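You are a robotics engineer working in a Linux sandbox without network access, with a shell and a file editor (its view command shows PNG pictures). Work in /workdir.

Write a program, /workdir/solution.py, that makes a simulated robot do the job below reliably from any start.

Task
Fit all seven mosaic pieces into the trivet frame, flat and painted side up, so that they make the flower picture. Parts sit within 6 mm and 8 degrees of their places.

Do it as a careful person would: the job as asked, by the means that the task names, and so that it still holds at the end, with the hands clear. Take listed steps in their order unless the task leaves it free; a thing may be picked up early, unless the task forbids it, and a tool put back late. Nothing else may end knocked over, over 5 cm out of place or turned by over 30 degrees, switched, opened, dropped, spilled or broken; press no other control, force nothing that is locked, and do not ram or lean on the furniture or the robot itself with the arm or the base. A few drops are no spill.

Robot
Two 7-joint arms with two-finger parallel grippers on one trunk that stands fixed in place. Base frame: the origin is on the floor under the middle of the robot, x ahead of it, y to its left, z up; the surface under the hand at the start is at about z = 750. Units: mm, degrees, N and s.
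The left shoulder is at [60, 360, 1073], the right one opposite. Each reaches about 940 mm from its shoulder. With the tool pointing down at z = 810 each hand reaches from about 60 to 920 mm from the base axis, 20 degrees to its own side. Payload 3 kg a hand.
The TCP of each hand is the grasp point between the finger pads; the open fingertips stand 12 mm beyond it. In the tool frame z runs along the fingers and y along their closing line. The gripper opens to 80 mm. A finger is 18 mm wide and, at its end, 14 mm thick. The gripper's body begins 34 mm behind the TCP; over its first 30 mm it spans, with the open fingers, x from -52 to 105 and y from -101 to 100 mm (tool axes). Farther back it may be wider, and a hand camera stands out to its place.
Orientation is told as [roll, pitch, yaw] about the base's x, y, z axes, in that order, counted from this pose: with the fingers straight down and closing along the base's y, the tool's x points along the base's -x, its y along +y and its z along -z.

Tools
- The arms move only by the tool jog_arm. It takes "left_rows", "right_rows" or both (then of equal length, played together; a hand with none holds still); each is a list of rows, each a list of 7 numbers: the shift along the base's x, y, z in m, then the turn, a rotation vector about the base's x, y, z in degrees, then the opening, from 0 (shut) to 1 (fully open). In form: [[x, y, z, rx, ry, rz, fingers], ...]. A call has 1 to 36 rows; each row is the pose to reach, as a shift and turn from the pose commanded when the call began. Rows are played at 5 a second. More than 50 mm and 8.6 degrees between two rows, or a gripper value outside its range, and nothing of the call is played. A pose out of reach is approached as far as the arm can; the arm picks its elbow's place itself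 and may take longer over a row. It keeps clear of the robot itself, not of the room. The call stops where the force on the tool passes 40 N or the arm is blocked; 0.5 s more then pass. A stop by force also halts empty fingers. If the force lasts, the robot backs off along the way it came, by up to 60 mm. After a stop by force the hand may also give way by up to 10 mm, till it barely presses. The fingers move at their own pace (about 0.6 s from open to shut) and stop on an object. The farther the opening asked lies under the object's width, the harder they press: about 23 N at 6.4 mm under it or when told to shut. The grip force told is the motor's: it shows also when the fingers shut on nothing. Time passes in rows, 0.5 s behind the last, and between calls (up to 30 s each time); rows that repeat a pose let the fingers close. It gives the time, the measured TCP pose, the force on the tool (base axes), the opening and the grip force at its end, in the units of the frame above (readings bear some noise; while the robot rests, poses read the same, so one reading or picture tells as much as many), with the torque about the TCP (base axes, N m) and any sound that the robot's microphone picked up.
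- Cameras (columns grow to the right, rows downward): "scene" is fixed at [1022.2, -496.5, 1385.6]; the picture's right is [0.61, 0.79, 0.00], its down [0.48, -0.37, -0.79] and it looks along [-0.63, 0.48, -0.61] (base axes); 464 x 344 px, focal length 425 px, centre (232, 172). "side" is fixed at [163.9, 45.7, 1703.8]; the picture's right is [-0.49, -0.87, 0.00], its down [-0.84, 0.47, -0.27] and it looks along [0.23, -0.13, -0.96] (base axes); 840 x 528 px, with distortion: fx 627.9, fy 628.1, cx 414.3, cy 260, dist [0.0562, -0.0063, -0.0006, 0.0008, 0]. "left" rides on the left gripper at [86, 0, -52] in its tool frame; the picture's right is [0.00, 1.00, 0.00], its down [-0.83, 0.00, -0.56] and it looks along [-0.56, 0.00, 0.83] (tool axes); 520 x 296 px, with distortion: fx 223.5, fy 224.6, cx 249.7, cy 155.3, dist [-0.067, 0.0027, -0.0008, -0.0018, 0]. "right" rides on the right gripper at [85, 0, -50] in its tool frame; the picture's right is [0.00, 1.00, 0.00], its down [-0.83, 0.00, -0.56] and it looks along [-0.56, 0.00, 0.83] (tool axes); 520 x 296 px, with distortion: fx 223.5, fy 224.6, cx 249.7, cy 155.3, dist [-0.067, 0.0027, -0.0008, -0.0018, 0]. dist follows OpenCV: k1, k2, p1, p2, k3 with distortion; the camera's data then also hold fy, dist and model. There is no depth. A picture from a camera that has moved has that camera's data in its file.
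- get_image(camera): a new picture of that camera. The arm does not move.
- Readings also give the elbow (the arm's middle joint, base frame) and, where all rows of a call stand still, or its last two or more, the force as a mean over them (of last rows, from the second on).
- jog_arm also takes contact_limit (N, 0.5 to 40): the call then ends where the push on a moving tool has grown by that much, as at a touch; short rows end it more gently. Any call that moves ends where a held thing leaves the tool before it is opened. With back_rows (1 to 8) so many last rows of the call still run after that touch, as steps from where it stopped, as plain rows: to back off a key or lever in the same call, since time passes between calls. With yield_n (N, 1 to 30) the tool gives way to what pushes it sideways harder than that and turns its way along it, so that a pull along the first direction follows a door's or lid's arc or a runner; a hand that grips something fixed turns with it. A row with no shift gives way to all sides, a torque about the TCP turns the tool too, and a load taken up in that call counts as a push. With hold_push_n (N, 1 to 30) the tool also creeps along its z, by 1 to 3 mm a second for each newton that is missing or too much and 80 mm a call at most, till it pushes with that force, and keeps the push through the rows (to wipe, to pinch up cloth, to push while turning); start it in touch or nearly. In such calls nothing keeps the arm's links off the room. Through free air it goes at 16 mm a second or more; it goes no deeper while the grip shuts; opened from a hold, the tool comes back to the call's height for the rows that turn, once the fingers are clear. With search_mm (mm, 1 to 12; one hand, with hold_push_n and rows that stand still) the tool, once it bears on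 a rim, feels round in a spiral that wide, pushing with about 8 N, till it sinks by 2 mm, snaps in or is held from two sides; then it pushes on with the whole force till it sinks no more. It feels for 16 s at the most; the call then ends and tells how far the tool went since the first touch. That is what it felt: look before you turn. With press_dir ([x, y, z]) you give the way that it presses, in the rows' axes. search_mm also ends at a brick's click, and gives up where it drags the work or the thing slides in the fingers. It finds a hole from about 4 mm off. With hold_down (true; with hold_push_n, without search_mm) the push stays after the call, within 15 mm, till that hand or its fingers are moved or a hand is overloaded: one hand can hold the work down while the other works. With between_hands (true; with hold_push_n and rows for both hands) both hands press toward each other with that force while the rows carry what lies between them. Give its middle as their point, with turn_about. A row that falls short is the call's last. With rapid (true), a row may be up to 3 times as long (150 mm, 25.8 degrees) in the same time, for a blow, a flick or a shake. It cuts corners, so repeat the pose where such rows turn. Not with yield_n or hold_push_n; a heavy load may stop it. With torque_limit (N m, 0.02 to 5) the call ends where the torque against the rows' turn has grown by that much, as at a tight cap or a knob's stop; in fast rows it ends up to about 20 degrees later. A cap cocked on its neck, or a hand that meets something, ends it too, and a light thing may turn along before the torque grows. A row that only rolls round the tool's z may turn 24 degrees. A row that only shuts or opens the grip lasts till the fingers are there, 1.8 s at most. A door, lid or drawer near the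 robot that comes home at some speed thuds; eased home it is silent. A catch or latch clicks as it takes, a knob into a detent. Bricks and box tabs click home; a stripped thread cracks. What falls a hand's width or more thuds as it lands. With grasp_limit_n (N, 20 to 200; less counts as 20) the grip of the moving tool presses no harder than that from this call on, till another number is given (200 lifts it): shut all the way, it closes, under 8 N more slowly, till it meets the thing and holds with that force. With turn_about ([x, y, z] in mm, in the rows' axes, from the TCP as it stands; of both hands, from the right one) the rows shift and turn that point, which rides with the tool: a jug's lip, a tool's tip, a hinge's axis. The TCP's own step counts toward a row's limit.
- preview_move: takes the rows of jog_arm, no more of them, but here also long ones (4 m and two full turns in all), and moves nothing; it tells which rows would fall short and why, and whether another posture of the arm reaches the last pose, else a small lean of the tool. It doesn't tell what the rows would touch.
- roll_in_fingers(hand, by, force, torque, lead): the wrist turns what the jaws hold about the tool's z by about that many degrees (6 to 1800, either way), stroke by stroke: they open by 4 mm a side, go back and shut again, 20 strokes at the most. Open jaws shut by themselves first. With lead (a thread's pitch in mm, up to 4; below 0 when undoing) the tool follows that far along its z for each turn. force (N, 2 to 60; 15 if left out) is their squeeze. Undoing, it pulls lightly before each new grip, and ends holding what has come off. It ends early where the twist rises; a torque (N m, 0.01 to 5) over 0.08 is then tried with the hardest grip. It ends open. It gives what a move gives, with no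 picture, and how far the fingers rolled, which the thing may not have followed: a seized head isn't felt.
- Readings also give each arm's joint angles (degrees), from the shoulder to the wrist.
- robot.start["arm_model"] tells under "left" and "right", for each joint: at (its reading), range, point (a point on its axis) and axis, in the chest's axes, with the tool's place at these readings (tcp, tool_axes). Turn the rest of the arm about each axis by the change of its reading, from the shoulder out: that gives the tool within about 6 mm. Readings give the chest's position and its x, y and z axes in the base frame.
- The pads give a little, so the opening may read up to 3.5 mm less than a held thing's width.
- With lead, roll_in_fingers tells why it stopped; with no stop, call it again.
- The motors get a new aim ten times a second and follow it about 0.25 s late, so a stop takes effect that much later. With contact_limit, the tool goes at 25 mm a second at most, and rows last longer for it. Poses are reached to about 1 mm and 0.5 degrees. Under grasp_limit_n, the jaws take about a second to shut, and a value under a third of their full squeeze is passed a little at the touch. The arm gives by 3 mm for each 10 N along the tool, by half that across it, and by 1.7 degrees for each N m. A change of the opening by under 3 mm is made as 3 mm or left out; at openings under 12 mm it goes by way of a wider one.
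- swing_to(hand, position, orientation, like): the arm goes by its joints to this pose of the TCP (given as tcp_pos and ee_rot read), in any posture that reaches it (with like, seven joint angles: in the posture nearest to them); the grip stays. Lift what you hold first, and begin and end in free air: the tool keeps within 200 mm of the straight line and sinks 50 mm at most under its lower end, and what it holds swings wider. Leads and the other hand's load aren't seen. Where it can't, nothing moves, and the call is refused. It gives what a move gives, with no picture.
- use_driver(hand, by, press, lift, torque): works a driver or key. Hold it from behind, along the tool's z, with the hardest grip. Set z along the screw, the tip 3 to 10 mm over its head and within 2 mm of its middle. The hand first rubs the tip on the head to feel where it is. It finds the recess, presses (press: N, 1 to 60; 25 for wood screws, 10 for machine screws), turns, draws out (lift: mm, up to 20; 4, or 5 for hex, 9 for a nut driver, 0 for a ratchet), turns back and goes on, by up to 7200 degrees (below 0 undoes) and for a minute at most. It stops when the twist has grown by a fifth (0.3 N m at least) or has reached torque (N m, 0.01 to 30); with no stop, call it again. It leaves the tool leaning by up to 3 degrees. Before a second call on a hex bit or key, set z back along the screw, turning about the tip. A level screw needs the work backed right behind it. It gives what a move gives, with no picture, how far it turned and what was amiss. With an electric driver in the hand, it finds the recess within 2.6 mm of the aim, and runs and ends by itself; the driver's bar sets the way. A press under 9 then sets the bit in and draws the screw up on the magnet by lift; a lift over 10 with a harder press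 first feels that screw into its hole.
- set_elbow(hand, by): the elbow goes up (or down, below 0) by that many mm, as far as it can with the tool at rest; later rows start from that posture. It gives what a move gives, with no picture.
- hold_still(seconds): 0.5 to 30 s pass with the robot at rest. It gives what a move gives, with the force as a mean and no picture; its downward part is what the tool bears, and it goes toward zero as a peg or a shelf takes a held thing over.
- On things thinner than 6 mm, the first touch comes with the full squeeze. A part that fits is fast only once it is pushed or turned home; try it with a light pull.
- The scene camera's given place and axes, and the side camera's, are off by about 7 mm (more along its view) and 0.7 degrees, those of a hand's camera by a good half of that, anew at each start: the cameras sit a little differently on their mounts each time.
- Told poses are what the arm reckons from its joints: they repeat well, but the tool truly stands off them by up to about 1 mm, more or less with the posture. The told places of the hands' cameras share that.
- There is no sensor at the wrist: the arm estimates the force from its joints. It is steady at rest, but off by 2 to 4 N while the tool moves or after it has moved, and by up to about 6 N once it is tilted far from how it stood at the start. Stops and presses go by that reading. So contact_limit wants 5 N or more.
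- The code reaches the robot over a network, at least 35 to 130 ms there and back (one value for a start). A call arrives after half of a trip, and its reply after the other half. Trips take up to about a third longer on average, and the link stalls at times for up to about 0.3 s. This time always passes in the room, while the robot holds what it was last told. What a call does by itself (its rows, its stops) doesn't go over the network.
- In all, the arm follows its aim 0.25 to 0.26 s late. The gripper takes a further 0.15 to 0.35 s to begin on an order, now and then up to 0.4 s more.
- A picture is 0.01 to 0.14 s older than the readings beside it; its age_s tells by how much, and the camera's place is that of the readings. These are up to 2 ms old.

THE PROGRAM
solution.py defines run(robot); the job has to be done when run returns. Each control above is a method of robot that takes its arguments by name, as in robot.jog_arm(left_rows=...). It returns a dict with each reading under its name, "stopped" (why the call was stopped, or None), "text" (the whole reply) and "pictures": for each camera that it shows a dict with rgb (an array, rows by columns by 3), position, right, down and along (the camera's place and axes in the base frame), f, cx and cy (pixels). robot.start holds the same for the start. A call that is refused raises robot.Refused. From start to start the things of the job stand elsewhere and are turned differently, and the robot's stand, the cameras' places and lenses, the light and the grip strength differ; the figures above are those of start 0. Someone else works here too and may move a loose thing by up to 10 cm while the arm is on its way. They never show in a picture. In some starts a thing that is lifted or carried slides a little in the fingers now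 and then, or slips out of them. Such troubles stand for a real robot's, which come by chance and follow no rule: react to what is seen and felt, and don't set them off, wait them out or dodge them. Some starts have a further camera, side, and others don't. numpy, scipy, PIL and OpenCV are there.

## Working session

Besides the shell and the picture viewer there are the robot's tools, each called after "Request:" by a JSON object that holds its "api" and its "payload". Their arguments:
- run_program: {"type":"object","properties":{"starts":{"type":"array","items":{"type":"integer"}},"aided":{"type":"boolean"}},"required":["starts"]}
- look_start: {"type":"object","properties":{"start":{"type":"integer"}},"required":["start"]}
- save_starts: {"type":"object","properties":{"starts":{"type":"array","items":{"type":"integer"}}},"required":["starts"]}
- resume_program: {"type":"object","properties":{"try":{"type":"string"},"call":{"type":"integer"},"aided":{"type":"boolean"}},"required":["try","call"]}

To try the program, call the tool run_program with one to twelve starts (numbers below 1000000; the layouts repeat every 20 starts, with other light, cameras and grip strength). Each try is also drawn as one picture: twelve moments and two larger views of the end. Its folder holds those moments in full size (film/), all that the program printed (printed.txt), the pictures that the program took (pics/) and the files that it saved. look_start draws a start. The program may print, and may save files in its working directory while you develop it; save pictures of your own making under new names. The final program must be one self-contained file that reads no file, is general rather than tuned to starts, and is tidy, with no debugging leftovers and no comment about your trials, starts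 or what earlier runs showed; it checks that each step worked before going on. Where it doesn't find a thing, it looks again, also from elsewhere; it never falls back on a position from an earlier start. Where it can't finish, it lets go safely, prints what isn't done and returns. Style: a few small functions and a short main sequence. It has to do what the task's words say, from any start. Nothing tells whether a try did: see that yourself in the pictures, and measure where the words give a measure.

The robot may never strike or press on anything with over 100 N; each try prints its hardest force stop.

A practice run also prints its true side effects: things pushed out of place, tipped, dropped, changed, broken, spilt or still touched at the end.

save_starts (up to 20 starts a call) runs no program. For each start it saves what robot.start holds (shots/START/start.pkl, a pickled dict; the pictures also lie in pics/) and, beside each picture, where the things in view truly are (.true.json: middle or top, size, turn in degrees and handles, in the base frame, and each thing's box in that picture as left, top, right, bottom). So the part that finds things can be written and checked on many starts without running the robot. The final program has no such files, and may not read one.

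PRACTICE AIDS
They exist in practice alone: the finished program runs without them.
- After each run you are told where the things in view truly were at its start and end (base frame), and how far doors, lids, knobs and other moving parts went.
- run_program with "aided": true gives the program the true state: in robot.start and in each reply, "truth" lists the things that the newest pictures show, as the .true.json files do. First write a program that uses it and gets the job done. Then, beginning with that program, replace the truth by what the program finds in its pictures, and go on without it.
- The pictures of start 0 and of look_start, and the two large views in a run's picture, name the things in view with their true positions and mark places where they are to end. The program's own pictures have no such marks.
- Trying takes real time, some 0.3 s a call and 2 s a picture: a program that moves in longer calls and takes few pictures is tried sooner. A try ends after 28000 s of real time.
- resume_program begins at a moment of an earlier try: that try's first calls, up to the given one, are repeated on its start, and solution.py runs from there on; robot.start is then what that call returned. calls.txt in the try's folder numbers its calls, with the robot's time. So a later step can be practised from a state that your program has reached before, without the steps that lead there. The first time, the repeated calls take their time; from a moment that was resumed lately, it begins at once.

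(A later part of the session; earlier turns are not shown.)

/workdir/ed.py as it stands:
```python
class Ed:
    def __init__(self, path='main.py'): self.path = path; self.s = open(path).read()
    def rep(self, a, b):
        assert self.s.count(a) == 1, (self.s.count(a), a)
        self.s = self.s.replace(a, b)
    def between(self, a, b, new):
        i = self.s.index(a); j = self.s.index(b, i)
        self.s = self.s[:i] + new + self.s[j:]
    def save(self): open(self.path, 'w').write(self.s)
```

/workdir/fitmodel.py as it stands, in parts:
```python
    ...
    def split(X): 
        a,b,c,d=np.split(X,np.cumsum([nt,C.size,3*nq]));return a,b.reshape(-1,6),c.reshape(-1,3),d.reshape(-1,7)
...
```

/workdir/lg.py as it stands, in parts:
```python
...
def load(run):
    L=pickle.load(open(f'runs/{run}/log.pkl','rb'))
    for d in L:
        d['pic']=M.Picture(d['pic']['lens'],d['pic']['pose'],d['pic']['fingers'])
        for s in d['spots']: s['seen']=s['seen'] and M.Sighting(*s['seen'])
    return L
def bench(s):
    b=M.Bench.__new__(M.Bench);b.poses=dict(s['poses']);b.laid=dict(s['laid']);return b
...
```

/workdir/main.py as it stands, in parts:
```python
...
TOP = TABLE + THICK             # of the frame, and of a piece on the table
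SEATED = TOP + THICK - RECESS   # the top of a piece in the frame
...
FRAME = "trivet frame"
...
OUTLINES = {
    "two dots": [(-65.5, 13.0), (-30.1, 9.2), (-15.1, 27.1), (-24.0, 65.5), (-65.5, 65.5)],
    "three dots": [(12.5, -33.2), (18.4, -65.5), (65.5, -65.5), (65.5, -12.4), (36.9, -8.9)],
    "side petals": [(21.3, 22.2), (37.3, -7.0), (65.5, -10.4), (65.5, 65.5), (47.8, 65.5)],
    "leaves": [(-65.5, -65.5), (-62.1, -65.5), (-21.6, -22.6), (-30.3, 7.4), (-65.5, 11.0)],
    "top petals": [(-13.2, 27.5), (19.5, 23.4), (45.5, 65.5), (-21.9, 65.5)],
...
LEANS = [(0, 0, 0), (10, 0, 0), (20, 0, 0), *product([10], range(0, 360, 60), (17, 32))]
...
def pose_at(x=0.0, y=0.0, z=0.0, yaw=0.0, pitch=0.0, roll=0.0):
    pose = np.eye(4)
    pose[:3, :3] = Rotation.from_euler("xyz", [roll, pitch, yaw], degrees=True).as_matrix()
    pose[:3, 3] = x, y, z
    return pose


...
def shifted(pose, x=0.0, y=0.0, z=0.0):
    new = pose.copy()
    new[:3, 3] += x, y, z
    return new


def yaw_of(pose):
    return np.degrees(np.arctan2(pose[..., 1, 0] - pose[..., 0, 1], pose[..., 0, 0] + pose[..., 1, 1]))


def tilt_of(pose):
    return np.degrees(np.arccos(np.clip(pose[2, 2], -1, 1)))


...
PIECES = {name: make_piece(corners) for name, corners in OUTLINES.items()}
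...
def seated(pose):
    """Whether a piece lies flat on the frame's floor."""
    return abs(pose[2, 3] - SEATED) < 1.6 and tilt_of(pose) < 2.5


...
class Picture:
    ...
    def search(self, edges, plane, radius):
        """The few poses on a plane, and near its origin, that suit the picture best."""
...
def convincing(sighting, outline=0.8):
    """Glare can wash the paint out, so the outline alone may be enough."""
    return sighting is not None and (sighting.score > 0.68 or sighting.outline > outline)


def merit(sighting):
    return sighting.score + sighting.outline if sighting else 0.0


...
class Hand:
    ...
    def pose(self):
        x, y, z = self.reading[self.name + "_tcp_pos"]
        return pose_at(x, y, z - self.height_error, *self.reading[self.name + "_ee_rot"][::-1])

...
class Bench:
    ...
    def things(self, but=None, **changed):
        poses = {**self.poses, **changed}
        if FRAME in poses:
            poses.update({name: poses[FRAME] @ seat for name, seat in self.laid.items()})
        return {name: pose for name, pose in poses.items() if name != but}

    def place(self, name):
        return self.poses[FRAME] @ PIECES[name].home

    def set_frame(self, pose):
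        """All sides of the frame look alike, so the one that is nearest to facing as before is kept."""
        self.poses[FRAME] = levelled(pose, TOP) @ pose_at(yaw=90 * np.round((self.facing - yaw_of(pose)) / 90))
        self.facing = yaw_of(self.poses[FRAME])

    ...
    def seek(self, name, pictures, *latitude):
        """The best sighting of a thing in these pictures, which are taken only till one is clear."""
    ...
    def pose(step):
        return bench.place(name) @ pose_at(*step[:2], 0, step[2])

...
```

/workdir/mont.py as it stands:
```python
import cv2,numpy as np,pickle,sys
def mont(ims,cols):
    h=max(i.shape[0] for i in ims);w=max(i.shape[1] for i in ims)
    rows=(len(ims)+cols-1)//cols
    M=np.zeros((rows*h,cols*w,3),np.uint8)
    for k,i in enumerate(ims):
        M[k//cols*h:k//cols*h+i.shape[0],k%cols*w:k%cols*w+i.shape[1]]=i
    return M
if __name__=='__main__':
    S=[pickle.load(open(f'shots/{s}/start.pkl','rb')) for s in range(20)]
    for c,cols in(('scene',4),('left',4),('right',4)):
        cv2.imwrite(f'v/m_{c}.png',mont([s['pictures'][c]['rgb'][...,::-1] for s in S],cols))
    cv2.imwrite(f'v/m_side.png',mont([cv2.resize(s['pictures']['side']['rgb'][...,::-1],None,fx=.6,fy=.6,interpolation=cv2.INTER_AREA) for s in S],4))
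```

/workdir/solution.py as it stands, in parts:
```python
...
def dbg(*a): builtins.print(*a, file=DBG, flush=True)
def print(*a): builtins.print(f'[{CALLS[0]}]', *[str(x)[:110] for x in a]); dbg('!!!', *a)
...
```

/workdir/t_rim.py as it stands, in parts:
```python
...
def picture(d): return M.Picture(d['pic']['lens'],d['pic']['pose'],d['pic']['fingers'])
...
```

```bash
cd /workdir && cat lg.py; cat > t_rel.py <<'EOF'
import pickle, sys, numpy as np
from main import *
np.set_printoptions(suppress=True, precision=1, linewidth=200)
L = pickle.load(open(f'runs/{sys.argv[1]}/log.pkl','rb'))
for i, d in enumerate(L):
    if d['hand'] != sys.argv[2]: continue
    p = d['pic']; rel = inv(d['tool']) @ p['pose']
    good = [(s['name'][:6], round(s['seen'][0][2,3],1)) for s in d['spots'] if s['seen'] and s['seen'][1] > 0.9]
    print(i, d['call'], d['tool'][:3,3], round(float(yaw_of(d['tool']))), round(float(tilt_of(d['tool']))), rel[:3,3], round(p['lens']['f'],1), p['lens'].get('age_s'), good)
EOF
python t_rel.py 021_start101 right; sed -n 150,180p runs/021_start101/calls.txt | cut -c1-200
```

```text
import sys,pickle,glob,cv2,numpy as np,types
import main as M
from mont import mont
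np.set_printoptions(suppress=True,precision=2,linewidth=200)
def load(run):
    L=pickle.load(open(f'runs/{run}/log.pkl','rb'))
    for d in L:
        d['pic']=M.Picture(d['pic']['lens'],d['pic']['pose'],d['pic']['fingers'])
        for s in d['spots']: s['seen']=s['seen'] and M.Sighting(*s['seen'])
    return L
def bench(s):
    b=M.Bench.__new__(M.Bench);b.poses=dict(s['poses']);b.laid=dict(s['laid']);return b
def raw(d,k=2): return cv2.resize(d['pic'].lens['rgb'][...,::-1],None,fx=k,fy=k,interpolation=cv2.INTER_CUBIC)
def dots(im,px,col,k=2):
    for p in px: cv2.circle(im,(int((p[0]+.5)*k),int((p[1]+.5)*k)),1,col,-1)
def show(d,which=None,k=2):
    im=raw(d,k).copy()
    for i,s in enumerate(d['spots']):
        if which is not None and i not in which: continue
        b=bench(s);e=b.edges(s['name']);seen=s['seen']
        if seen is None:
            dots(im,d['pic'].project(M.apply(s['guess'],e.points)),(255,0,255),k)
            r=d['pic'].fit(e,s['guess'],M.FREE,b.solids(s['name'],s['guess']))
            print('none',s['name'],r and (r.score,r.outline,M.step_between(s['guess'],r.pose)));continue
        v=d['pic'].visible(e,seen.pose,b.solids(s['name'],seen.pose))
        dots(im,d['pic'].project(M.apply(seen.pose,v.points)),(0,0,255),k)
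        dots(im,d['pic'].project(M.apply(seen.pose,seen.points)),(0,255,0),k)
    return im
if __name__=='__main__':
    L=load(sys.argv[1]);ims=[]
    for a in sys.argv[2:]:
        k,*w=map(int,a.split(':'));ims+=[raw(L[k]),show(L[k],w or None)]
    cv2.imwrite('v/a.png',mont(ims,2))
6 19 [ 511.4 -199.1  964.9] 0 20 [-85.8  -0.6  52.3] 223.5 0.118 [('leaves', np.float64(761.6)), ('stem', np.float64(762.4))]
7 21 [ 731.7 -199.7  964.1] 0 20 [-85.8  -0.4  52.5] 223.5 0.123 [('trivet', np.float64(762.4)), ('leaves', np.float64(760.3)), ('stem', np.float64(763.6)), ('flower', np.float64(760.9))]
8 26 [ 683.9 -302.1  906.9] 20 20 [-85.8  -0.9  51.9] 223.5 0.091 [('leaves', np.float64(761.2))]
9 28 [ 703.2 -318.3  819. ] -30 20 [-85.7  -0.3  52.6] 223.5 0.102 [('leaves', np.float64(762.0))]
10 30 [ 699.8 -285.1  819. ] 40 20 [-86.5  -1.1  51.8] 223.5 0.101 [('leaves', np.float64(761.9))]
11 32 [ 668.4 -277.3  819.6] 110 20 [-87.2  -0.4  51.7] 223.5 0.12 [('leaves', np.float64(761.6))]
14 40 [ 511.2 -200.2  964. ] 0 20 [-84.2  -2.3  51.5] 223.5 0.094 [('leaves', np.float64(763.2)), ('stem', np.float64(763.2))]
15 42 [ 732.  -200.1  964.3] 0 20 [-84.4  -2.1  51.7] 223.5 0.096 [('trivet', np.float64(762.5)), ('leaves', np.float64(760.6)), ('stem', np.float64(762.7)), ('flower', np.float64(760.6))]
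16 44 [740.2 -10.  853.3] -45 20 [-84.   -1.4  51.5] 223.5 0.121 [('trivet', np.float64(762.3))]
28 105 [ 511.6 -199.9  964.9] 0 20 [-84.5  -2.1  51.6] 223.5 0.118 [('leaves', np.float64(764.3)), ('stem', np.float64(763.2)), ('flower', np.float64(762.7))]
29 107 [ 731.3 -199.8  964. ] 0 20 [-84.4  -2.3  51.6] 223.5 0.118 [('trivet', np.float64(762.1)), ('leaves', np.float64(760.8)), ('stem', np.float64(762.8)), ('flower', np.float64(760.6))]
30 109 [740.5  -8.1 854. ] -45 20 [-84.2  -1.4  51.5] 223.5 0.105 [('trivet', np.float64(762.1)), ('three ', np.float64(769.7)), ('two do', np.float64(770.0))]
31 112 [631.3 118.6 808.5] 145 0 [-86.3  -1.6  51.1] 223.5 0.122 [('side p', np.float64(762.1))]
34 127 [ 511.9 -199.9  964. ] 0 20 [-84.5  -2.3  51.6] 223.5 0.102 [('leaves', np.float64(762.2)), ('stem', np.float64(762.9))]
35 129 [ 731.7 -199.9  964.9] 0 20 [-84.3  -2.1  51.5] 223.5 0.095 [('trivet', np.float64(762.2)), ('leaves', np.float64(760.0)), ('stem', np.float64(763.4)), ('flower', np.float64(760.3))]
36 131 [740.4  -8.4 852.7] -45 20 [-83.6  -1.3  51.7] 223.5 0.095 [('trivet', np.float64(762.0)), ('three ', np.float64(769.8)), ('two do', np.float64(770.0))]
37 133 [634.2 115.3 808.9] -34 0 [-84.   -1.8  51.1] 223.5 0.123 [('side p', np.float64(762.4))]
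38 140 [770.4 -23.4 796. ] -154 0 [-85.5  -0.5  51.3] 223.5 0.092 [('side p', np.float64(789.6))]
39 150 [772.7 -26.8 842.4] 180 0 [-86.   -1.2  51.2] 223.5 0.095 [('side p', np.float64(770.0))]
40 152 [694.6   6.7 849.4] 180 28 [-85.7  -0.7  50.6] 223.5 0.108 [('trivet', np.float64(761.8)), ('side p', np.float64(769.8)), ('three ', np.float64(770.4)), ('two do', np.float64(769.6))]
41 154 [ 680.9 -302.5  807.9] 174 0 [-85.9  -0.9  51.3] 223.5 0.111 [('leaves', np.float64(762.1))]
44 170 [ 511.  -200.3  964.6] 0 20 [-84.   -2.2  51.7] 223.5 0.101 [('leaves', np.float64(764.0)), ('stem', np.float64(763.7))]
45 172 [ 731.6 -200.1  964.6] 0 20 [-84.5  -2.5  51.6] 223.5 0.113 [('trivet', np.float64(763.7)), ('leaves', np.float64(762.4)), ('stem', np.float64(764.5)), ('flower', np.float64(762.3))]
46 174 [741.6  -9.6 852.9] -45 20 [-84.6  -1.5  51.4] 223.5 0.102 [('trivet', np.float64(765.0)), ('side p', np.float64(771.8)), ('three ', np.float64(771.7)), ('two do', np.float64(772.3))]
57 216 [ 684.7 -302.7  808.9] -6 0 [-83.9  -2.   51.1] 223.5 0.114 [('leaves', np.float64(764.9))]
60 234 [ 511.  -199.9  964.6] 0 20 [-84.3  -2.7  51.4] 223.5 0.119 [('stem', np.float64(763.7))]
61 236 [ 731.7 -200.1  964.4] 0 20 [-84.2  -2.3  51.4] 223.5 0.115 [('trivet', np.float64(764.0)), ('leaves', np.float64(772.1)), ('stem', np.float64(764.6)), ('flower', np.float64(762.3))]
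62 238 [693.1   4.5 839.5] 0 0 [-84.3  -2.5  50.9] 223.5 0.094 [('leaves', np.float64(772.1))]
63 240 [741.4  -8.9 853.2] -45 20 [-84.3  -1.5  51.6] 223.5 0.101 [('trivet', np.float64(765.3)), ('two do', np.float64(772.4)), ('side p', np.float64(771.8)), ('three ', np.float64(771.8))]
87 342 [ 511.3 -200.2  964.2] 0 20 [-84.2  -2.1  51.6] 223.5 0.099 [('stem', np.float64(764.2)), ('flower', np.float64(764.0))]
88 344 [ 731.7 -201.   964.1] 0 20 [-84.6  -2.   51.7] 223.5 0.113 [('trivet', np.float64(764.8)), ('top pe', np.float64(774.8)), ('stem', np.float64(765.4)), ('flower', np.float64(762.8))]
89 347 [761.3  38.3 843.9] 135 15 [-86.2  -1.8  50.8] 223.5 0.12 [('top pe', np.float64(773.5))]
90 349 [703.4  30.3 849.5] 135 28 [-86.   -1.6  50.8] 223.5 0.12 [('trivet', np.float64(765.3)), ('leaves', np.float64(771.5)), ('two do', np.float64(771.8)), ('side p', np.float64(771.8)), ('three ', np.float64(771.8))]
100 379 [742.1  -4.7 853.8] -45 20 [-83.8  -1.3  51.5] 223.5 0.111 [('two do', np.float64(769.9)), ('side p', np.float64(769.8)), ('three ', np.float64(769.9)), ('leaves', np.float64(770.0))]
104 398 [ 510.9 -200.   964.7] 0 20 [-84.1  -2.2  51.6] 223.5 0.102 [('stem', np.float64(763.8))]
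105 400 [ 731.6 -200.9  964.9] 0 20 [-84.1  -1.6  51.4] 223.5 0.095 [('three ', np.float64(772.7)), ('leaves', np.float64(776.2)), ('stem', np.float64(765.3)), ('flower', np.float64(762.5))]
106 402 [651.3  12.  848.3] 0 0 [-84.3  -2.2  50.8] 223.5 0.114 [('leaves', np.float64(776.6))]
107 404 [714.2 -45.9 845.1] 0 0 [-84.3  -2.1  51.6] 223.5 0.104 [('three ', np.float64(773.0))]
108 406 [729.3  75.6 838.9] 135 15 [-85.7  -1.6  50.9] 223.5 0.11 [('two do', np.float64(772.7))]
109 408 [675.5 131.5 840.8] 135 0 [-86.1  -1.8  51.1] 223.5 0.091 [('top pe', np.float64(765.2))]
110 410 [704.1  32.8 849.8] 135 28 [-85.9  -1.9  50.8] 223.5 0.119 []
111 412 [694.3   9.6 849.5] 180 28 [-85.8  -1.   51.1] 223.5 0.122 []
112 415 [740.3  -4.4 852.6] -45 20 [-84.3  -1.6  51.7] 223.5 0.123 []
133 501 [ 614.2 -188.9  808.7] -58 0 [-84.3  -0.8  50.9] 223.5 0.118 [('stem', np.float64(764.1))]
134 508 [678.2  -0.2 796.6] 98 0 [-85.5  -2.3  51.1] 223.5 0.094 []
137 528 [ 511.4 -199.4  964.8] 0 20 [-84.5  -2.3  51.3] 223.5 0.091 []
138 530 [ 731.8 -200.3  964.4] 0 20 [-84.3  -2.1  51.8] 223.5 0.12 [('trivet', np.float64(764.8)), ('stem', np.float64(774.6)), ('flower', np.float64(762.9))]
139 532 [679.4   1.7 847. ] 0 0 [-84.   -2.1  51.3] 223.5 0.103 [('stem', np.float64(775.5))]
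140 534 [744.9  -2.2 853.6] -45 20 [-84.2  -1.4  51.4] 223.5 0.103 [('trivet', np.float64(765.4)), ('leaves', np.float64(771.7)), ('two do', np.float64(772.5)), ('three ', np.float64(771.4)), ('side p', np.float64(771.9))]
152 579 [ 588.5 -302.3  809.2] 95 0 [-85.4  -2.1  51.2] 223.5 0.112 [('flower', np.float64(762.9))]
155 598 [ 511.1 -199.9  964.7] 0 20 [-84.1  -2.   51.4] 223.5 0.091 []
156 600 [ 731.6 -200.5  964.2] 0 20 [-84.3  -2.   51.6] 223.5 0.104 [('trivet', np.float64(762.3)), ('flower', np.float64(781.3))]
157 602 [718.4 -20.2 853.7] 0 0 [-84.3  -2.   51.1] 223.5 0.091 []
158 604 [741.7  -5.  853.8] -45 20 [-84.   -1.3  51.9] 223.5 0.116 [('trivet', np.float64(762.2)), ('stem', np.float64(769.9)), ('leaves', np.float64(770.0)), ('two do', np.float64(770.1)), ('side p', np.float64(770.3)), ('top pe', np.float64(770.3)), ('three ', np.float64(770.1))]
150 297.1 s get_image
151 298.7 s jog_arm
152 298.8 s get_image
153 301.9 s jog_arm
154 301.9 s get_image
155 303.2 s jog_arm
156 304.7 s jog_arm
157 306.7 s jog_arm
158 308.0 s jog_arm
159 309.6 s jog_arm
160 311.5 s jog_arm
161 313.1 s jog_arm
162 317.8 s jog_arm
163 318.9 s jog_arm
164 321.4 s jog_arm
165 321.4 s get_image
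166 325.6 s jog_arm
167 325.7 s get_image
168 331.2 s jog_arm
169 333.7 s jog_arm
170 333.7 s get_image
171 338.5 s jog_arm
172 338.5 s get_image
173 343.5 s jog_arm
174 343.5 s get_image
175 349.3 s jog_arm
176 353.2 s jog_arm
177 353.3 s get_image
178 355.4 s jog_arm
179 356.9 s jog_arm
180 358.9 s jog_arm
```

```bash
cd /workdir && cat > t_relay.py <<'EOF'
import glob,re,sys,collections
import numpy as np
from main import *
for n,p in PIECES.items(): print(n, p.home[:2,3].round(1))
cnt=collections.Counter(); tot=collections.Counter(); errs=collections.defaultdict(list)
for f in sorted(sum([glob.glob(f'runs/{a}*/dbg.txt') for a in sys.argv[1:]],[])):
    T=open(f).read().split('\n'); cur=None; last=None
    for i,l in enumerate(T):
        m=re.search(r'GRASP (.*?) (left|right) .* to place',l)
        if m and m[1]!=FRAME: cur=m[1]; clean=True; last=None
        elif 'GRASP' in l: cur=None
        if '!!!' in l: cur=None
        if cur and l.startswith('    ->'): last=l
        if cur and 'LAID' in l:
            tot[cur]+=1
            if cur in l.split('strays')[1]:
                cnt[cur]+=1; print(f.split('/')[1], cur, last)
            else:
                m=re.search(re.escape(cur[:5])+r'\[(.*?)\]',l)
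                if m: errs[cur].append([float(x) for x in m[1].split()])
            cur=None
for n in PIECES: print(n, cnt[n], tot[n], np.mean(errs[n],0).round(2), np.std(errs[n],0).round(2))
EOF
python t_relay.py 018 020 021
```

```text
two dots [-42.6  38.2]
three dots [ 41.7 -39.4]
side petals [48.4 25.9]
leaves [-48.2 -21. ]
top petals [ 8.5 47.7]
stem [-15.7 -49.2]
flower centre [ 2.1 -1.7]
018_start1 two dots     -> (743.4,59.2,769.9 yaw -64.7 tilt 0.6) seated [ 1.6 -1.  -0.1  0.6 -0.2 -1. ]
018_start15 top petals     -> (800.9,78.0,770.3 yaw -88.5 tilt 0.5) seated [-1.9 -0.4  0.3  0.5  0.2 -0.5]
018_start16 leaves     -> (660.7,84.2,770.9 yaw -86.5 tilt 1.0) seated [-1.6 -2.8  0.9  0.4  0.9  0.6]
020_start10 two dots     -> (748.0,33.1,769.8 yaw -75.8 tilt 0.4) seated [ 0.  -2.1 -0.2 -0.4  0.2 -1.7]
020_start10 leaves     -> (690.6,24.1,769.7 yaw -72.8 tilt 0.8) seated [ 0.9 -2.1 -0.3 -0.6 -0.5  0.1]
020_start10 two dots     -> (746.4,32.4,770.1 yaw -72.7 tilt 0.7) seated [-0.1  1.1  0.1 -0.5  0.4 -0. ]
020_start10 two dots     -> (745.8,30.5,770.1 yaw -73.0 tilt 0.8) seated [-0.8 -2.1  0.1 -0.6  0.5 -0.2]
020_start11 three dots     -> (666.0,-58.9,769.9 yaw -95.3 tilt 0.3) seated [-0.2  0.5 -0.1 -0.2 -0.2 -1.2]
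020_start19 top petals     -> (671.3,-15.9,770.4 yaw -96.2 tilt 2.5) seated [-1.3  1.   0.4  0.9 -2.3  1.1]
021_start101 leaves     -> (689.5,38.5,769.6 yaw -65.1 tilt 0.5) seated [-1.  -1.8 -0.4  0.3  0.4 -1.1]
021_start103 two dots     -> (733.5,218.9,770.0 yaw -93.9 tilt 0.4) seated [ 1.3  1.2 -0.  -0.4  0.1 -0.2]
021_start109 side petals     -> (816.0,-133.8,770.6 yaw -76.1 tilt 0.9) seated [ 1.6  2.2  0.6  0.3 -0.8 -1.3]
021_start109 leaves     -> (741.8,-55.8,772.1 yaw -74.5 tilt 1.8) NOT SEATED [-3.7  0.9  2.1  0.8  1.6 -0.1]
021_start109 leaves     -> (742.3,-57.4,769.9 yaw -74.7 tilt 0.4) seated [-1.1 -1.  -0.1  0.4  0.1 -0.7]
021_start109 leaves     -> (739.0,-55.6,771.9 yaw -73.7 tilt 1.8) NOT SEATED [-3.3  0.5  1.9  0.8  1.7  0.1]
021_start109 leaves     -> (737.2,-54.9,771.9 yaw -73.5 tilt 1.7) NOT SEATED [-3.6  1.2  1.9  0.8  1.5 -0.2]
021_start109 leaves     -> (735.8,-54.4,771.9 yaw -73.0 tilt 1.6) NOT SEATED [-3.3  0.7  1.9  0.7  1.5  0.2]
021_start109 leaves     -> (736.4,-56.6,769.8 yaw -73.9 tilt 0.5) seated [-0.8 -1.6 -0.2  0.5  0.1 -1. ]
021_start109 leaves     -> (733.6,-53.6,772.0 yaw -72.8 tilt 1.7) NOT SEATED [-2.7  1.1  2.   0.7  1.5 -0.1]
021_start109 stem     -> (717.0,-93.8,770.7 yaw -70.5 tilt 1.8) seated [ 1.3 -1.   0.7 -1.6  1.   1.8]
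021_start113 three dots     -> (603.8,64.8,769.4 yaw -95.2 tilt 0.3) seated [ 0.1 -0.2 -0.6  0.3 -0.1 -1.7]
021_start113 leaves     -> (626.5,149.2,770.2 yaw -92.7 tilt 1.0) seated [-1.  -1.7  0.2  0.7  0.8  0.2]
021_start114 leaves     -> (698.9,33.6,771.7 yaw -86.6 tilt 4.0) NOT SEATED [-3.7  0.8  1.7  0.5  3.9  4.2]
021_start114 leaves     -> (700.0,33.7,770.4 yaw -90.8 tilt 0.6) seated [-1.7 -1.   0.4  0.5  0.4 -0.4]
two dots 5 40 [-0.59  0.64 -0.05] [0.4  0.32 0.34]
three dots 2 34 [ 0.21 -0.66 -0.29] [0.51 0.4  0.31]
side petals 1 33 [ 0.37  0.55 -0.18] [0.42 0.23 0.39]
leaves 13 46 [-0.48 -0.54 -0.11] [0.4  0.26 0.32]
top petals 2 31 [-0.04  0.35 -0.13] [0.6  0.45 0.28]
stem 1 31 [-0.13 -0.5  -0.22] [0.44 0.61 0.34]
flower centre 0 27 [ 0.23 -0.01 -0.02] [0.64 0.36 0.39]
```

```bash
cd /workdir && cp main.py main_v4.py && python - <<'EOF'
from ed import Ed
e=Ed()
e.rep('''def seated(pose):
    """Whether a piece lies flat on the frame's floor."""
    return abs(pose[2, 3] - SEATED) < 1.6 and tilt_of(pose) < 2.5
''','''def seated(pose, tolerance=1.6):
    """Whether a piece lies flat on the frame's floor."""
    return abs(pose[2, 3] - SEATED) < tolerance and tilt_of(pose) < 2.5
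''')
e.rep('''    def seek(self, name, pictures, *latitude):''','''    def seek(self, name, pictures, *latitude, clear=1.7):''')
e.rep('''            if merit(best) > 1.7:
                break
        if not convincing(best):''','''            if merit(best) > clear:
                break
        if not convincing(best):''')
e.rep('''FREE, 70, LEANS).pose''','''FREE, 70, LEANS, clear=1.88).pose''')
e.rep('''    """Its place, but right against the walls that a piece borders on."""
    walls = np.trunc(np.divide(OUTLINES[name], 65)).sum(0).clip(-1, 1)
    return bench.place(name) @ pose_at(*1.6 * walls)
''','''    """Its place, but right against the walls along which a piece lies."""
    return bench.place(name) @ pose_at(*1.6 * np.trunc(PIECES[name].home[:2, 3] / 30))
''')
e.rep('''    """Measures from above how the frame stands and how the pieces sit in it."""
''','''    """Measures from above how the frame stands, and against it how the pieces sit."""
''')
e.rep('''    bench.set_frame(whole.pose)
    if bench.origin is None:
        bench.origin = whole.pose[:2, 3]
    poses = {name: pose for name, pose in bench.things(FRAME).items() if seated(pose)}
''','''    whole.picture.pose = shifted(whole.picture.pose, z=TOP - whole.pose[2, 3])
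    bench.set_frame(whole.pose)
    if bench.origin is None:
        bench.origin = whole.pose[:2, 3]
    poses = {name: pose for name, pose in bench.things(FRAME).items() if seated(pose, 4)}
''')
e.save()
EOF
cat main.py debug.txt > solution.py; python -c "import solution" ; rm -f dbg.txt
```

```text
(no output)
```

Request:
{"api": "run_program", "payload": {"starts": [101,109,114,113,10,16,121,129,149,132]}}

```text
start 101: the program ran to its end; ended at 384 s after 217 calls; force stops 0; side effects: none; picture: runs/022_start101/film.png
truly, at the start (base frame, mm): trivet frame middle [727.0, 6.0, 756.0], turned -154.0 degrees; mosaic piece middle [588.0, -301.0, 756.0], turned -24.0 degrees; mosaic piece middle [574.0, 138.0, 756.0], turned 98.0 degrees; mosaic piece middle [783.0, 275.0, 756.0], turned -25.0 degrees; mosaic piece middle [595.0, 214.0, 756.0], turned -76.0 degrees; mosaic piece middle [582.0, 304.0, 756.0], turned 0.0 degrees; mosaic piece middle [616.0, -196.0, 756.0], turned 140.0 degrees; mosaic piece middle [685.0, -302.0, 756.0], turned 85.0 degrees; pink booklet cover middle [937.0, -360.0, 753.0], turned to -0.0 degrees (shut 0.0, open 178.0); pink booklet middle [937.0, -359.0, 751.0], turned -98.0 degrees; lid middle [1055.0, -190.0, 969.0], turned -50.0 degrees; ribbed modelling tool middle [911.0, -477.0, 754.0], turned -160.0 degrees; water bottle middle [1055.0, -190.0, 862.0], turned -50.0 degrees; candle glass middle [1020.0, -302.0, 780.0], turned -90.0 degrees; tea light middle [1019.0, -303.0, 765.0], turned -90.0 degrees
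truly, at the end (base frame, mm): trivet frame middle [727.0, 7.0, 756.0], turned -155.0 degrees; mosaic piece middle [726.0, 3.0, 764.0], turned -64.0 degrees; mosaic piece middle [744.0, 60.0, 764.0], turned -65.0 degrees; mosaic piece middle [773.0, 15.0, 764.0], turned -65.0 degrees; mosaic piece middle [771.0, -21.0, 764.0], turned -65.0 degrees; mosaic piece middle [710.0, -45.0, 764.0], turned -65.0 degrees; mosaic piece middle [677.0, 7.0, 764.0], turned -65.0 degrees; mosaic piece middle [684.0, 35.0, 764.0], turned -65.0 degrees
truly, parts that move: pink booklet cover turns from 0 (shut) to 178 (open) degrees: -0 at the start, -0 to -0 on the way, -0 at the end; lighter trigger slides from 0 (shut) to 8 (open) mm: -0 at the start, -0 to -0 on the way, -0 at the end
[7] The left hand didn't feel a piece where it was seen.
[217] The mosaic is complete.
[217] real 390 cpu 52 pictures 51

start 109: the program ran to its end; ended at 1268 s after 568 calls; force stops 0; side effects: none; picture: runs/022_start109/film.png
truly, at the start (base frame, mm): trivet frame middle [819.0, -85.0, 756.0], turned 106.0 degrees; mosaic piece middle [670.0, -339.0, 756.0], turned 113.0 degrees; mosaic piece middle [666.0, -215.0, 756.0], turned 0.0 degrees; mosaic piece middle [684.0, 186.0, 756.0], turned -7.0 degrees; mosaic piece middle [617.0, 92.0, 756.0], turned 168.0 degrees; mosaic piece middle [693.0, 80.0, 756.0], turned 171.0 degrees; mosaic piece middle [775.0, -309.0, 756.0], turned 89.0 degrees; mosaic piece middle [646.0, -94.0, 756.0], turned -140.0 degrees; new tea light middle [942.0, 115.0, 761.0], turned -90.0 degrees; new tea light middle [930.0, 60.0, 761.0], turned -90.0 degrees
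truly, at the end (base frame, mm): trivet frame middle [777.0, -96.0, 756.0], turned 105.0 degrees; mosaic piece middle [670.0, -339.0, 756.0], turned 113.0 degrees; mosaic piece middle [803.0, -47.0, 764.0], turned -75.0 degrees; mosaic piece middle [820.0, -96.0, 764.0], turned -75.0 degrees; mosaic piece middle [814.0, -132.0, 764.0], turned -75.0 degrees; mosaic piece middle [750.0, -144.0, 764.0], turned -75.0 degrees; mosaic piece middle [775.0, -309.0, 756.0], turned 89.0 degrees; mosaic piece middle [739.0, -61.0, 764.0], turned -75.0 degrees
truly, parts that move: pink booklet cover turns from 0 (shut) to 178 (open) degrees: -0 at the start, -0 to -0 on the way, -0 at the end; lighter trigger slides from 0 (shut) to 8 (open) mm: -0 at the start, -0 to -0 on the way, -0 at the end
[65] The right hand didn't get there: stopped in row 8 (right hand): the held thing left the tool; the commanded po
[197] SLIDE top petals (822.3,-93.3,769.8 yaw -75.3 tilt 0.0) [3.7 0.3]
[198] The left hand didn't get there: it fell short.
[217] SLIDE top petals (822.5,-93.1,769.8 yaw -75.2 tilt 0.0) [3.7 0.3]
[218] The left hand didn't get there: it fell short.
[237] SLIDE top petals (822.4,-93.2,769.8 yaw -75.3 tilt 0.0) [3.8 0.3]
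[238] The left hand didn't get there: it fell short.
[257] SLIDE top petals (822.1,-93.3,769.8 yaw -75.3 tilt 0.0) [3.8 0.2]
[258] The left hand didn't get there: it fell short.
[277] SLIDE top petals (823.6,-92.4,769.7 yaw -75.6 tilt 0.0) [3.8 0.2]
[280] The left hand didn't get there: it fell short.
[299] SLIDE top petals (822.1,-93.6,769.9 yaw -75.3 tilt 0.0) [3.8 0.2]
[300] The left hand didn't get there: it fell short.
[319] SLIDE top petals (823.4,-92.1,769.7 yaw -75.7 tilt 0.0) [3.8 0.2]
[322] The left hand didn't get there: it fell short.
[341] SLIDE top petals (823.4,-91.8,769.7 yaw -75.6 tilt 0.0) [3.8 0.2]
[344] The left hand didn't get there: it fell short.
[363] SLIDE top petals (822.4,-93.1,769.8 yaw -75.3 tilt 0.0) [3.7 0.2]
[364] The left hand didn't get there: it fell short.
[383] SLIDE top petals (822.4,-93.5,769.8 yaw -75.3 tilt 0.0) [3.7 0.2]
[384] The left hand didn't get there: it fell short.
[403] SLIDE top petals (822.5,-93.3,769.8 yaw -75.3 tilt 0.0) [3.7 0.2]
[404] The left hand didn't get there: it fell short.
[422] The left hand didn't get there: it fell short.
[441] The left hand didn't get there: it fell short.
[460] The left hand didn't get there: it fell short.
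[480] SLIDE top petals (823.5,-92.2,769.7 yaw -75.7 tilt 0.0) [3.7 0.1]
[483] The left hand didn't get there: it fell short.
[502] SLIDE top petals (822.3,-93.4,769.8 yaw -75.3 tilt 0.0) [3.7 0.1]
[503] The left hand didn't get there: it fell short.
[522] SLIDE top petals (823.4,-92.4,769.7 yaw -75.6 tilt 0.0) [3.7 0.1]
[525] The left hand didn't get there: it fell short.
[544] SLIDE top petals (823.3,-92.3,769.7 yaw -75.6 tilt 0.0) [3.7 0.1]
[547] The left hand didn't get there: it fell short.
[566] SLIDE top petals (822.5,-93.3,769.8 yaw -75.3 tilt 0.0) [3.7 0.1]
[567] The left hand didn't get there: it fell short.
[568] Not laid: top petals, stem, flower centre.
[568] real 991 cpu 221 pictures 175

start 114: the program ran to its end; ended at 683 s after 374 calls; force stops 0; side effects: none; picture: runs/022_start114/film.png
truly, at the start (base frame, mm): trivet frame middle [736.0, -1.0, 756.0], turned -91.0 degrees; mosaic piece middle [611.0, -293.0, 756.0], turned -7.0 degrees; mosaic piece middle [733.0, -155.0, 756.0], turned 167.0 degrees; mosaic piece middle [596.0, -34.0, 756.0], turned 12.0 degrees; mosaic piece middle [629.0, 203.0, 756.0], turned 112.0 degrees; mosaic piece middle [764.0, 144.0, 756.0], turned 50.0 degrees; mosaic piece middle [774.0, -320.0, 756.0], turned 44.0 degrees; mosaic piece middle [632.0, -157.0, 756.0], turned -15.0 degrees; new tea light middle [880.0, 110.0, 761.0], turned -90.0 degrees; new tea light middle [892.0, 165.0, 761.0], turned -90.0 degrees
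truly, at the end (base frame, mm): trivet frame middle [720.0, -16.0, 756.0], turned -91.0 degrees; mosaic piece middle [719.0, -18.0, 764.0], turned -91.0 degrees; mosaic piece middle [759.0, 24.0, 764.0], turned -91.0 degrees; mosaic piece middle [765.0, -29.0, 764.0], turned -91.0 degrees; mosaic piece middle [746.0, -60.0, 764.0], turned -91.0 degrees; mosaic piece middle [683.0, -53.0, 764.0], turned -91.0 degrees; mosaic piece middle [678.0, 6.0, 764.0], turned -92.0 degrees; mosaic piece middle [694.0, 29.0, 764.0], turned -91.0 degrees
truly, parts that move: lighter trigger slides from 0 (shut) to 8 (open) mm: -0 at the start, -0 to -0 on the way, -0 at the end; pink booklet cover turns from 0 (shut) to 178 (open) degrees: -0 at the start, -0 to -0 on the way, -0 at the end
[119] The side petals isn't seen where it was expected.
[159] The right hand didn't get there: stopped in row 5 (right hand): the held thing left the tool; the commanded po
[374] The mosaic is complete.
[374] real 632 cpu 99 pictures 95

start 113: the program ran to its end; ended at 400 s after 243 calls; force stops 0; side effects: none; picture: runs/022_start113/film.png
truly, at the start (base frame, mm): trivet frame middle [644.0, 103.0, 756.0], turned -93.0 degrees; mosaic piece middle [632.0, -192.0, 756.0], turned -7.0 degrees; mosaic piece middle [667.0, -115.0, 756.0], turned 102.0 degrees; mosaic piece middle [686.0, 249.0, 756.0], turned 119.0 degrees; mosaic piece middle [527.0, 260.0, 756.0], turned 19.0 degrees; mosaic piece middle [661.0, 345.0, 756.0], turned -51.0 degrees; mosaic piece middle [508.0, -35.0, 756.0], turned 75.0 degrees; mosaic piece middle [453.0, 101.0, 756.0], turned -156.0 degrees; new tea light middle [792.0, 265.0, 761.0], turned -90.0 degrees; new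 tea light middle [780.0, 210.0, 761.0], turned -90.0 degrees; pink booklet cover middle [837.0, -310.0, 753.0], turned to -0.0 degrees (shut 0.0, open 178.0); pink booklet middle [837.0, -309.0, 751.0], turned -98.0 degrees; candle snuffer middle [898.0, 311.0, 759.0], turned -90.0 degrees; ribbed modelling tool middle [812.0, -427.0, 754.0], turned -160.0 degrees; amber candle holder middle [850.0, 150.0, 767.0], turned -90.0 degrees; candle glass middle [920.0, -252.0, 780.0], turned -90.0 degrees
truly, at the end (base frame, mm): trivet frame middle [647.0, 104.0, 756.0], turned -93.0 degrees; mosaic piece middle [644.0, 101.0, 764.0], turned -93.0 degrees; mosaic piece middle [687.0, 143.0, 764.0], turned -93.0 degrees; mosaic piece middle [692.0, 90.0, 764.0], turned -93.0 degrees; mosaic piece middle [672.0, 59.0, 764.0], turned -93.0 degrees; mosaic piece middle [608.0, 67.0, 764.0], turned -93.0 degrees; mosaic piece middle [604.0, 128.0, 764.0], turned -94.0 degrees; mosaic piece middle [623.0, 150.0, 764.0], turned -93.0 degrees
truly, parts that move: pink booklet cover turns from 0 (shut) to 178 (open) degrees: -0 at the start, -0 to -0 on the way, -0 at the end; lighter trigger slides from 0 (shut) to 8 (open) mm: -0 at the start, -0 to -0 on the way, -0 at the end
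[7] The left hand didn't feel a piece where it was seen.
[243] The mosaic is complete.
[243] real 410 cpu 57 pictures 57

start 10: the program ran to its end; ended at 366 s after 214 calls; force stops 0; side effects: none; picture: runs/022_start10/film.png
truly, at the start (base frame, mm): trivet frame middle [748.0, -9.0, 756.0], turned 13.0 degrees; mosaic piece middle [583.0, 2.0, 756.0], turned -20.0 degrees; mosaic piece middle [752.0, 169.0, 756.0], turned -55.0 degrees; mosaic piece middle [762.0, 295.0, 756.0], turned 65.0 degrees; mosaic piece middle [654.0, 158.0, 756.0], turned 9.0 degrees; mosaic piece middle [675.0, 263.0, 756.0], turned -168.0 degrees; mosaic piece middle [647.0, -179.0, 756.0], turned -97.0 degrees; mosaic piece middle [599.0, -350.0, 756.0], turned -84.0 degrees; new tea light middle [892.0, 215.0, 761.0], turned -90.0 degrees; new tea light middle [880.0, 160.0, 761.0], turned -90.0 degrees; candle snuffer middle [998.0, 261.0, 759.0], turned -90.0 degrees
truly, at the end (base frame, mm): trivet frame middle [716.0, -6.0, 756.0], turned 14.0 degrees; mosaic piece middle [715.0, -9.0, 764.0], turned -76.0 degrees; mosaic piece middle [743.0, 43.0, 764.0], turned -76.0 degrees; mosaic piece middle [762.0, -6.0, 764.0], turned -76.0 degrees; mosaic piece middle [752.0, -42.0, 764.0], turned -76.0 degrees; mosaic piece middle [689.0, -53.0, 764.0], turned -76.0 degrees; mosaic piece middle [670.0, 4.0, 764.0], turned -76.0 degrees; mosaic piece middle [680.0, 31.0, 764.0], turned -76.0 degrees
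truly, parts that move: lighter trigger slides from 0 (shut) to 8 (open) mm: -0 at the start, -0 to -0 on the way, -0 at the end; pink booklet cover turns from 0 (shut) to 178 (open) degrees: -0 at the start, -0 to -0 on the way, -0 at the end
[214] The mosaic is complete.
[214] real 363 cpu 46 pictures 53

start 16: the program ran to its end; ended at 480 s after 254 calls; force stops 0; side effects: none; picture: runs/022_start16/film.png
truly, at the start (base frame, mm): trivet frame middle [684.0, 42.0, 756.0], turned -88.0 degrees; mosaic piece middle [490.0, -268.0, 756.0], turned -118.0 degrees; mosaic piece middle [624.0, -152.0, 756.0], turned 21.0 degrees; mosaic piece middle [615.0, 244.0, 756.0], turned -90.0 degrees; mosaic piece middle [541.0, 42.0, 756.0], turned -32.0 degrees; mosaic piece middle [520.0, 178.0, 756.0], turned -4.0 degrees; mosaic piece middle [606.0, -260.0, 756.0], turned -75.0 degrees; mosaic piece middle [458.0, -104.0, 756.0], turned -173.0 degrees; new tea light middle [780.0, 160.0, 761.0], turned -90.0 degrees; new tea light middle [792.0, 215.0, 761.0], turned -90.0 degrees
truly, at the end (base frame, mm): trivet frame middle [685.0, 42.0, 756.0], turned -88.0 degrees; mosaic piece middle [681.0, 38.0, 764.0], turned -88.0 degrees; mosaic piece middle [721.0, 84.0, 764.0], turned -88.0 degrees; mosaic piece middle [730.0, 32.0, 764.0], turned -88.0 degrees; mosaic piece middle [714.0, -1.0, 764.0], turned -88.0 degrees; mosaic piece middle [648.0, 1.0, 764.0], turned -88.0 degrees; mosaic piece middle [639.0, 62.0, 764.0], turned -88.0 degrees; mosaic piece middle [656.0, 85.0, 764.0], turned -88.0 degrees
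truly, parts that move: lighter trigger slides from 0 (shut) to 8 (open) mm: -0 at the start, -0 to -0 on the way, -0 at the end; pink booklet cover turns from 0 (shut) to 178 (open) degrees: -0 at the start, -0 to -0 on the way, -0 at the end
[51] The left hand didn't get there: stopped in row 4 (left hand): the held thing left the tool; the commanded pose
[133] The left hand didn't get there: stopped in row 4 (left hand): the held thing left the tool; the commanded pose
[155] The left hand didn't get there: stopped in row 12 (left hand): the held thing left the tool; the commanded pos
[254] The mosaic is complete.
[254] real 493 cpu 82 pictures 65

start 121: the program ran to its end; ended at 382 s after 211 calls; force stops 0; side effects: none; picture: runs/022_start121/film.png
truly, at the start (base frame, mm): trivet frame middle [727.0, 6.0, 756.0], turned -154.0 degrees; mosaic piece middle [588.0, -301.0, 756.0], turned -24.0 degrees; mosaic piece middle [574.0, 138.0, 756.0], turned 98.0 degrees; mosaic piece middle [783.0, 275.0, 756.0], turned -25.0 degrees; mosaic piece middle [595.0, 214.0, 756.0], turned -76.0 degrees; mosaic piece middle [582.0, 304.0, 756.0], turned 0.0 degrees; mosaic piece middle [616.0, -196.0, 756.0], turned 140.0 degrees; mosaic piece middle [685.0, -302.0, 756.0], turned 85.0 degrees; new tea light middle [892.0, 215.0, 761.0], turned -90.0 degrees; new tea light middle [880.0, 160.0, 761.0], turned -90.0 degrees
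truly, at the end (base frame, mm): trivet frame middle [728.0, 6.0, 756.0], turned -154.0 degrees; mosaic piece middle [726.0, 2.0, 764.0], turned -64.0 degrees; mosaic piece middle [744.0, 59.0, 764.0], turned -64.0 degrees; mosaic piece middle [773.0, 15.0, 764.0], turned -64.0 degrees; mosaic piece middle [771.0, -21.0, 764.0], turned -64.0 degrees; mosaic piece middle [711.0, -46.0, 764.0], turned -64.0 degrees; mosaic piece middle [678.0, 6.0, 764.0], turned -65.0 degrees; mosaic piece middle [684.0, 34.0, 764.0], turned -64.0 degrees
truly, parts that move: lighter trigger slides from 0 (shut) to 8 (open) mm: -0 at the start, -0 to -0 on the way, -0 at the end; pink booklet cover turns from 0 (shut) to 178 (open) degrees: -0 at the start, -0 to -0 on the way, -0 at the end
[211] The mosaic is complete.
[211] real 412 cpu 47 pictures 49

start 129: the program ran to its end; ended at 374 s after 221 calls; force stops 0; side effects: none; picture: runs/022_start129/film.png
truly, at the start (base frame, mm): trivet frame middle [819.0, -85.0, 756.0], turned 106.0 degrees; mosaic piece middle [670.0, -339.0, 756.0], turned 113.0 degrees; mosaic piece middle [666.0, -215.0, 756.0], turned 0.0 degrees; mosaic piece middle [684.0, 186.0, 756.0], turned -7.0 degrees; mosaic piece middle [617.0, 92.0, 756.0], turned 168.0 degrees; mosaic piece middle [693.0, 80.0, 756.0], turned 171.0 degrees; mosaic piece middle [775.0, -309.0, 756.0], turned 89.0 degrees; mosaic piece middle [646.0, -94.0, 756.0], turned -140.0 degrees
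truly, at the end (base frame, mm): trivet frame middle [777.0, -95.0, 756.0], turned 106.0 degrees; mosaic piece middle [774.0, -99.0, 764.0], turned -75.0 degrees; mosaic piece middle [802.0, -47.0, 764.0], turned -75.0 degrees; mosaic piece middle [822.0, -96.0, 764.0], turned -74.0 degrees; mosaic piece middle [815.0, -130.0, 764.0], turned -75.0 degrees; mosaic piece middle [751.0, -143.0, 764.0], turned -75.0 degrees; mosaic piece middle [728.0, -86.0, 764.0], turned -74.0 degrees; mosaic piece middle [739.0, -60.0, 764.0], turned -74.0 degrees
truly, parts that move: pink booklet cover turns from 0 (shut) to 178 (open) degrees: -0 at the start, -0 to -0 on the way, -0 at the end; lighter trigger slides from 0 (shut) to 8 (open) mm: -0 at the start, -0 to -0 on the way, -0 at the end
[221] The mosaic is complete.
[221] real 409 cpu 47 pictures 53

start 149: the program ran to its end; ended at 558 s after 306 calls; force stops 0; side effects: none; picture: runs/022_start149/film.png
truly, at the start (base frame, mm): trivet frame middle [819.0, -85.0, 756.0], turned 106.0 degrees; mosaic piece middle [670.0, -340.0, 756.0], turned 113.0 degrees; mosaic piece middle [666.0, -215.0, 756.0], turned 0.0 degrees; mosaic piece middle [684.0, 186.0, 756.0], turned -7.0 degrees; mosaic piece middle [617.0, 92.0, 756.0], turned 168.0 degrees; mosaic piece middle [693.0, 79.0, 756.0], turned 171.0 degrees; mosaic piece middle [775.0, -309.0, 756.0], turned 89.0 degrees; mosaic piece middle [646.0, -94.0, 756.0], turned -140.0 degrees
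truly, at the end (base frame, mm): trivet frame middle [773.0, -96.0, 756.0], turned 105.0 degrees; mosaic piece middle [769.0, -101.0, 764.0], turned -74.0 degrees; mosaic piece middle [799.0, -47.0, 764.0], turned -75.0 degrees; mosaic piece middle [819.0, -96.0, 764.0], turned -75.0 degrees; mosaic piece middle [810.0, -131.0, 764.0], turned -74.0 degrees; mosaic piece middle [747.0, -144.0, 764.0], turned -75.0 degrees; mosaic piece middle [724.0, -88.0, 764.0], turned -75.0 degrees; mosaic piece middle [735.0, -61.0, 764.0], turned -75.0 degrees
truly, parts that move: pink booklet cover turns from 0 (shut) to 178 (open) degrees: -0 at the start, -0 to -0 on the way, -0 at the end; lighter trigger slides from 0 (shut) to 8 (open) mm: -0 at the start, -0 to -0 on the way, -0 at the end
[165] SLIDE top petals (818.5,-91.8,769.7 yaw -75.6 tilt 2.7) [4.8 1.5]
[166] The left hand didn't get there: it fell short.
[242] The right hand didn't get there: stopped in row 4 (right hand): the held thing left the tool; the commanded po
[262] The flower centre isn't seen where it was expected.
[306] The mosaic is complete.
[306] real 506 cpu 78 pictures 82

start 132: the program ran to its end; ended at 361 s after 215 calls; force stops 0; side effects: none; picture: runs/022_start132/film.png
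truly, at the start (base frame, mm): trivet frame middle [606.0, -47.0, 756.0], turned -76.0 degrees; mosaic piece middle [594.0, -354.0, 756.0], turned 166.0 degrees; mosaic piece middle [731.0, -189.0, 756.0], turned -113.0 degrees; mosaic piece middle [654.0, 191.0, 756.0], turned -168.0 degrees; mosaic piece middle [539.0, 210.0, 756.0], turned -6.0 degrees; mosaic piece middle [680.0, 106.0, 756.0], turned 143.0 degrees; mosaic piece middle [719.0, -327.0, 756.0], turned 46.0 degrees; mosaic piece middle [560.0, -227.0, 756.0], turned -68.0 degrees; new tea light middle [842.0, 115.0, 761.0], turned -90.0 degrees; new tea light middle [830.0, 60.0, 761.0], turned -90.0 degrees; candle snuffer middle [948.0, 161.0, 759.0], turned -90.0 degrees; amber candle holder middle [900.0, 0.0, 767.0], turned -90.0 degrees
truly, at the end (base frame, mm): trivet frame middle [608.0, -48.0, 756.0], turned -76.0 degrees; mosaic piece middle [606.0, -52.0, 764.0], turned -76.0 degrees; mosaic piece middle [635.0, 1.0, 764.0], turned -76.0 degrees; mosaic piece middle [655.0, -49.0, 764.0], turned -76.0 degrees; mosaic piece middle [645.0, -83.0, 764.0], turned -77.0 degrees; mosaic piece middle [581.0, -95.0, 764.0], turned -76.0 degrees; mosaic piece middle [559.0, -37.0, 764.0], turned -76.0 degrees; mosaic piece middle [571.0, -12.0, 764.0], turned -76.0 degrees
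truly, parts that move: lighter trigger slides from 0 (shut) to 8 (open) mm: -0 at the start, -0 to -0 on the way, -0 at the end; pink booklet cover turns from 0 (shut) to 178 (open) degrees: -0 at the start, -0 to -0 on the way, -0 at the end
[215] The mosaic is complete.
[215] real 378 cpu 54 pictures 55
```

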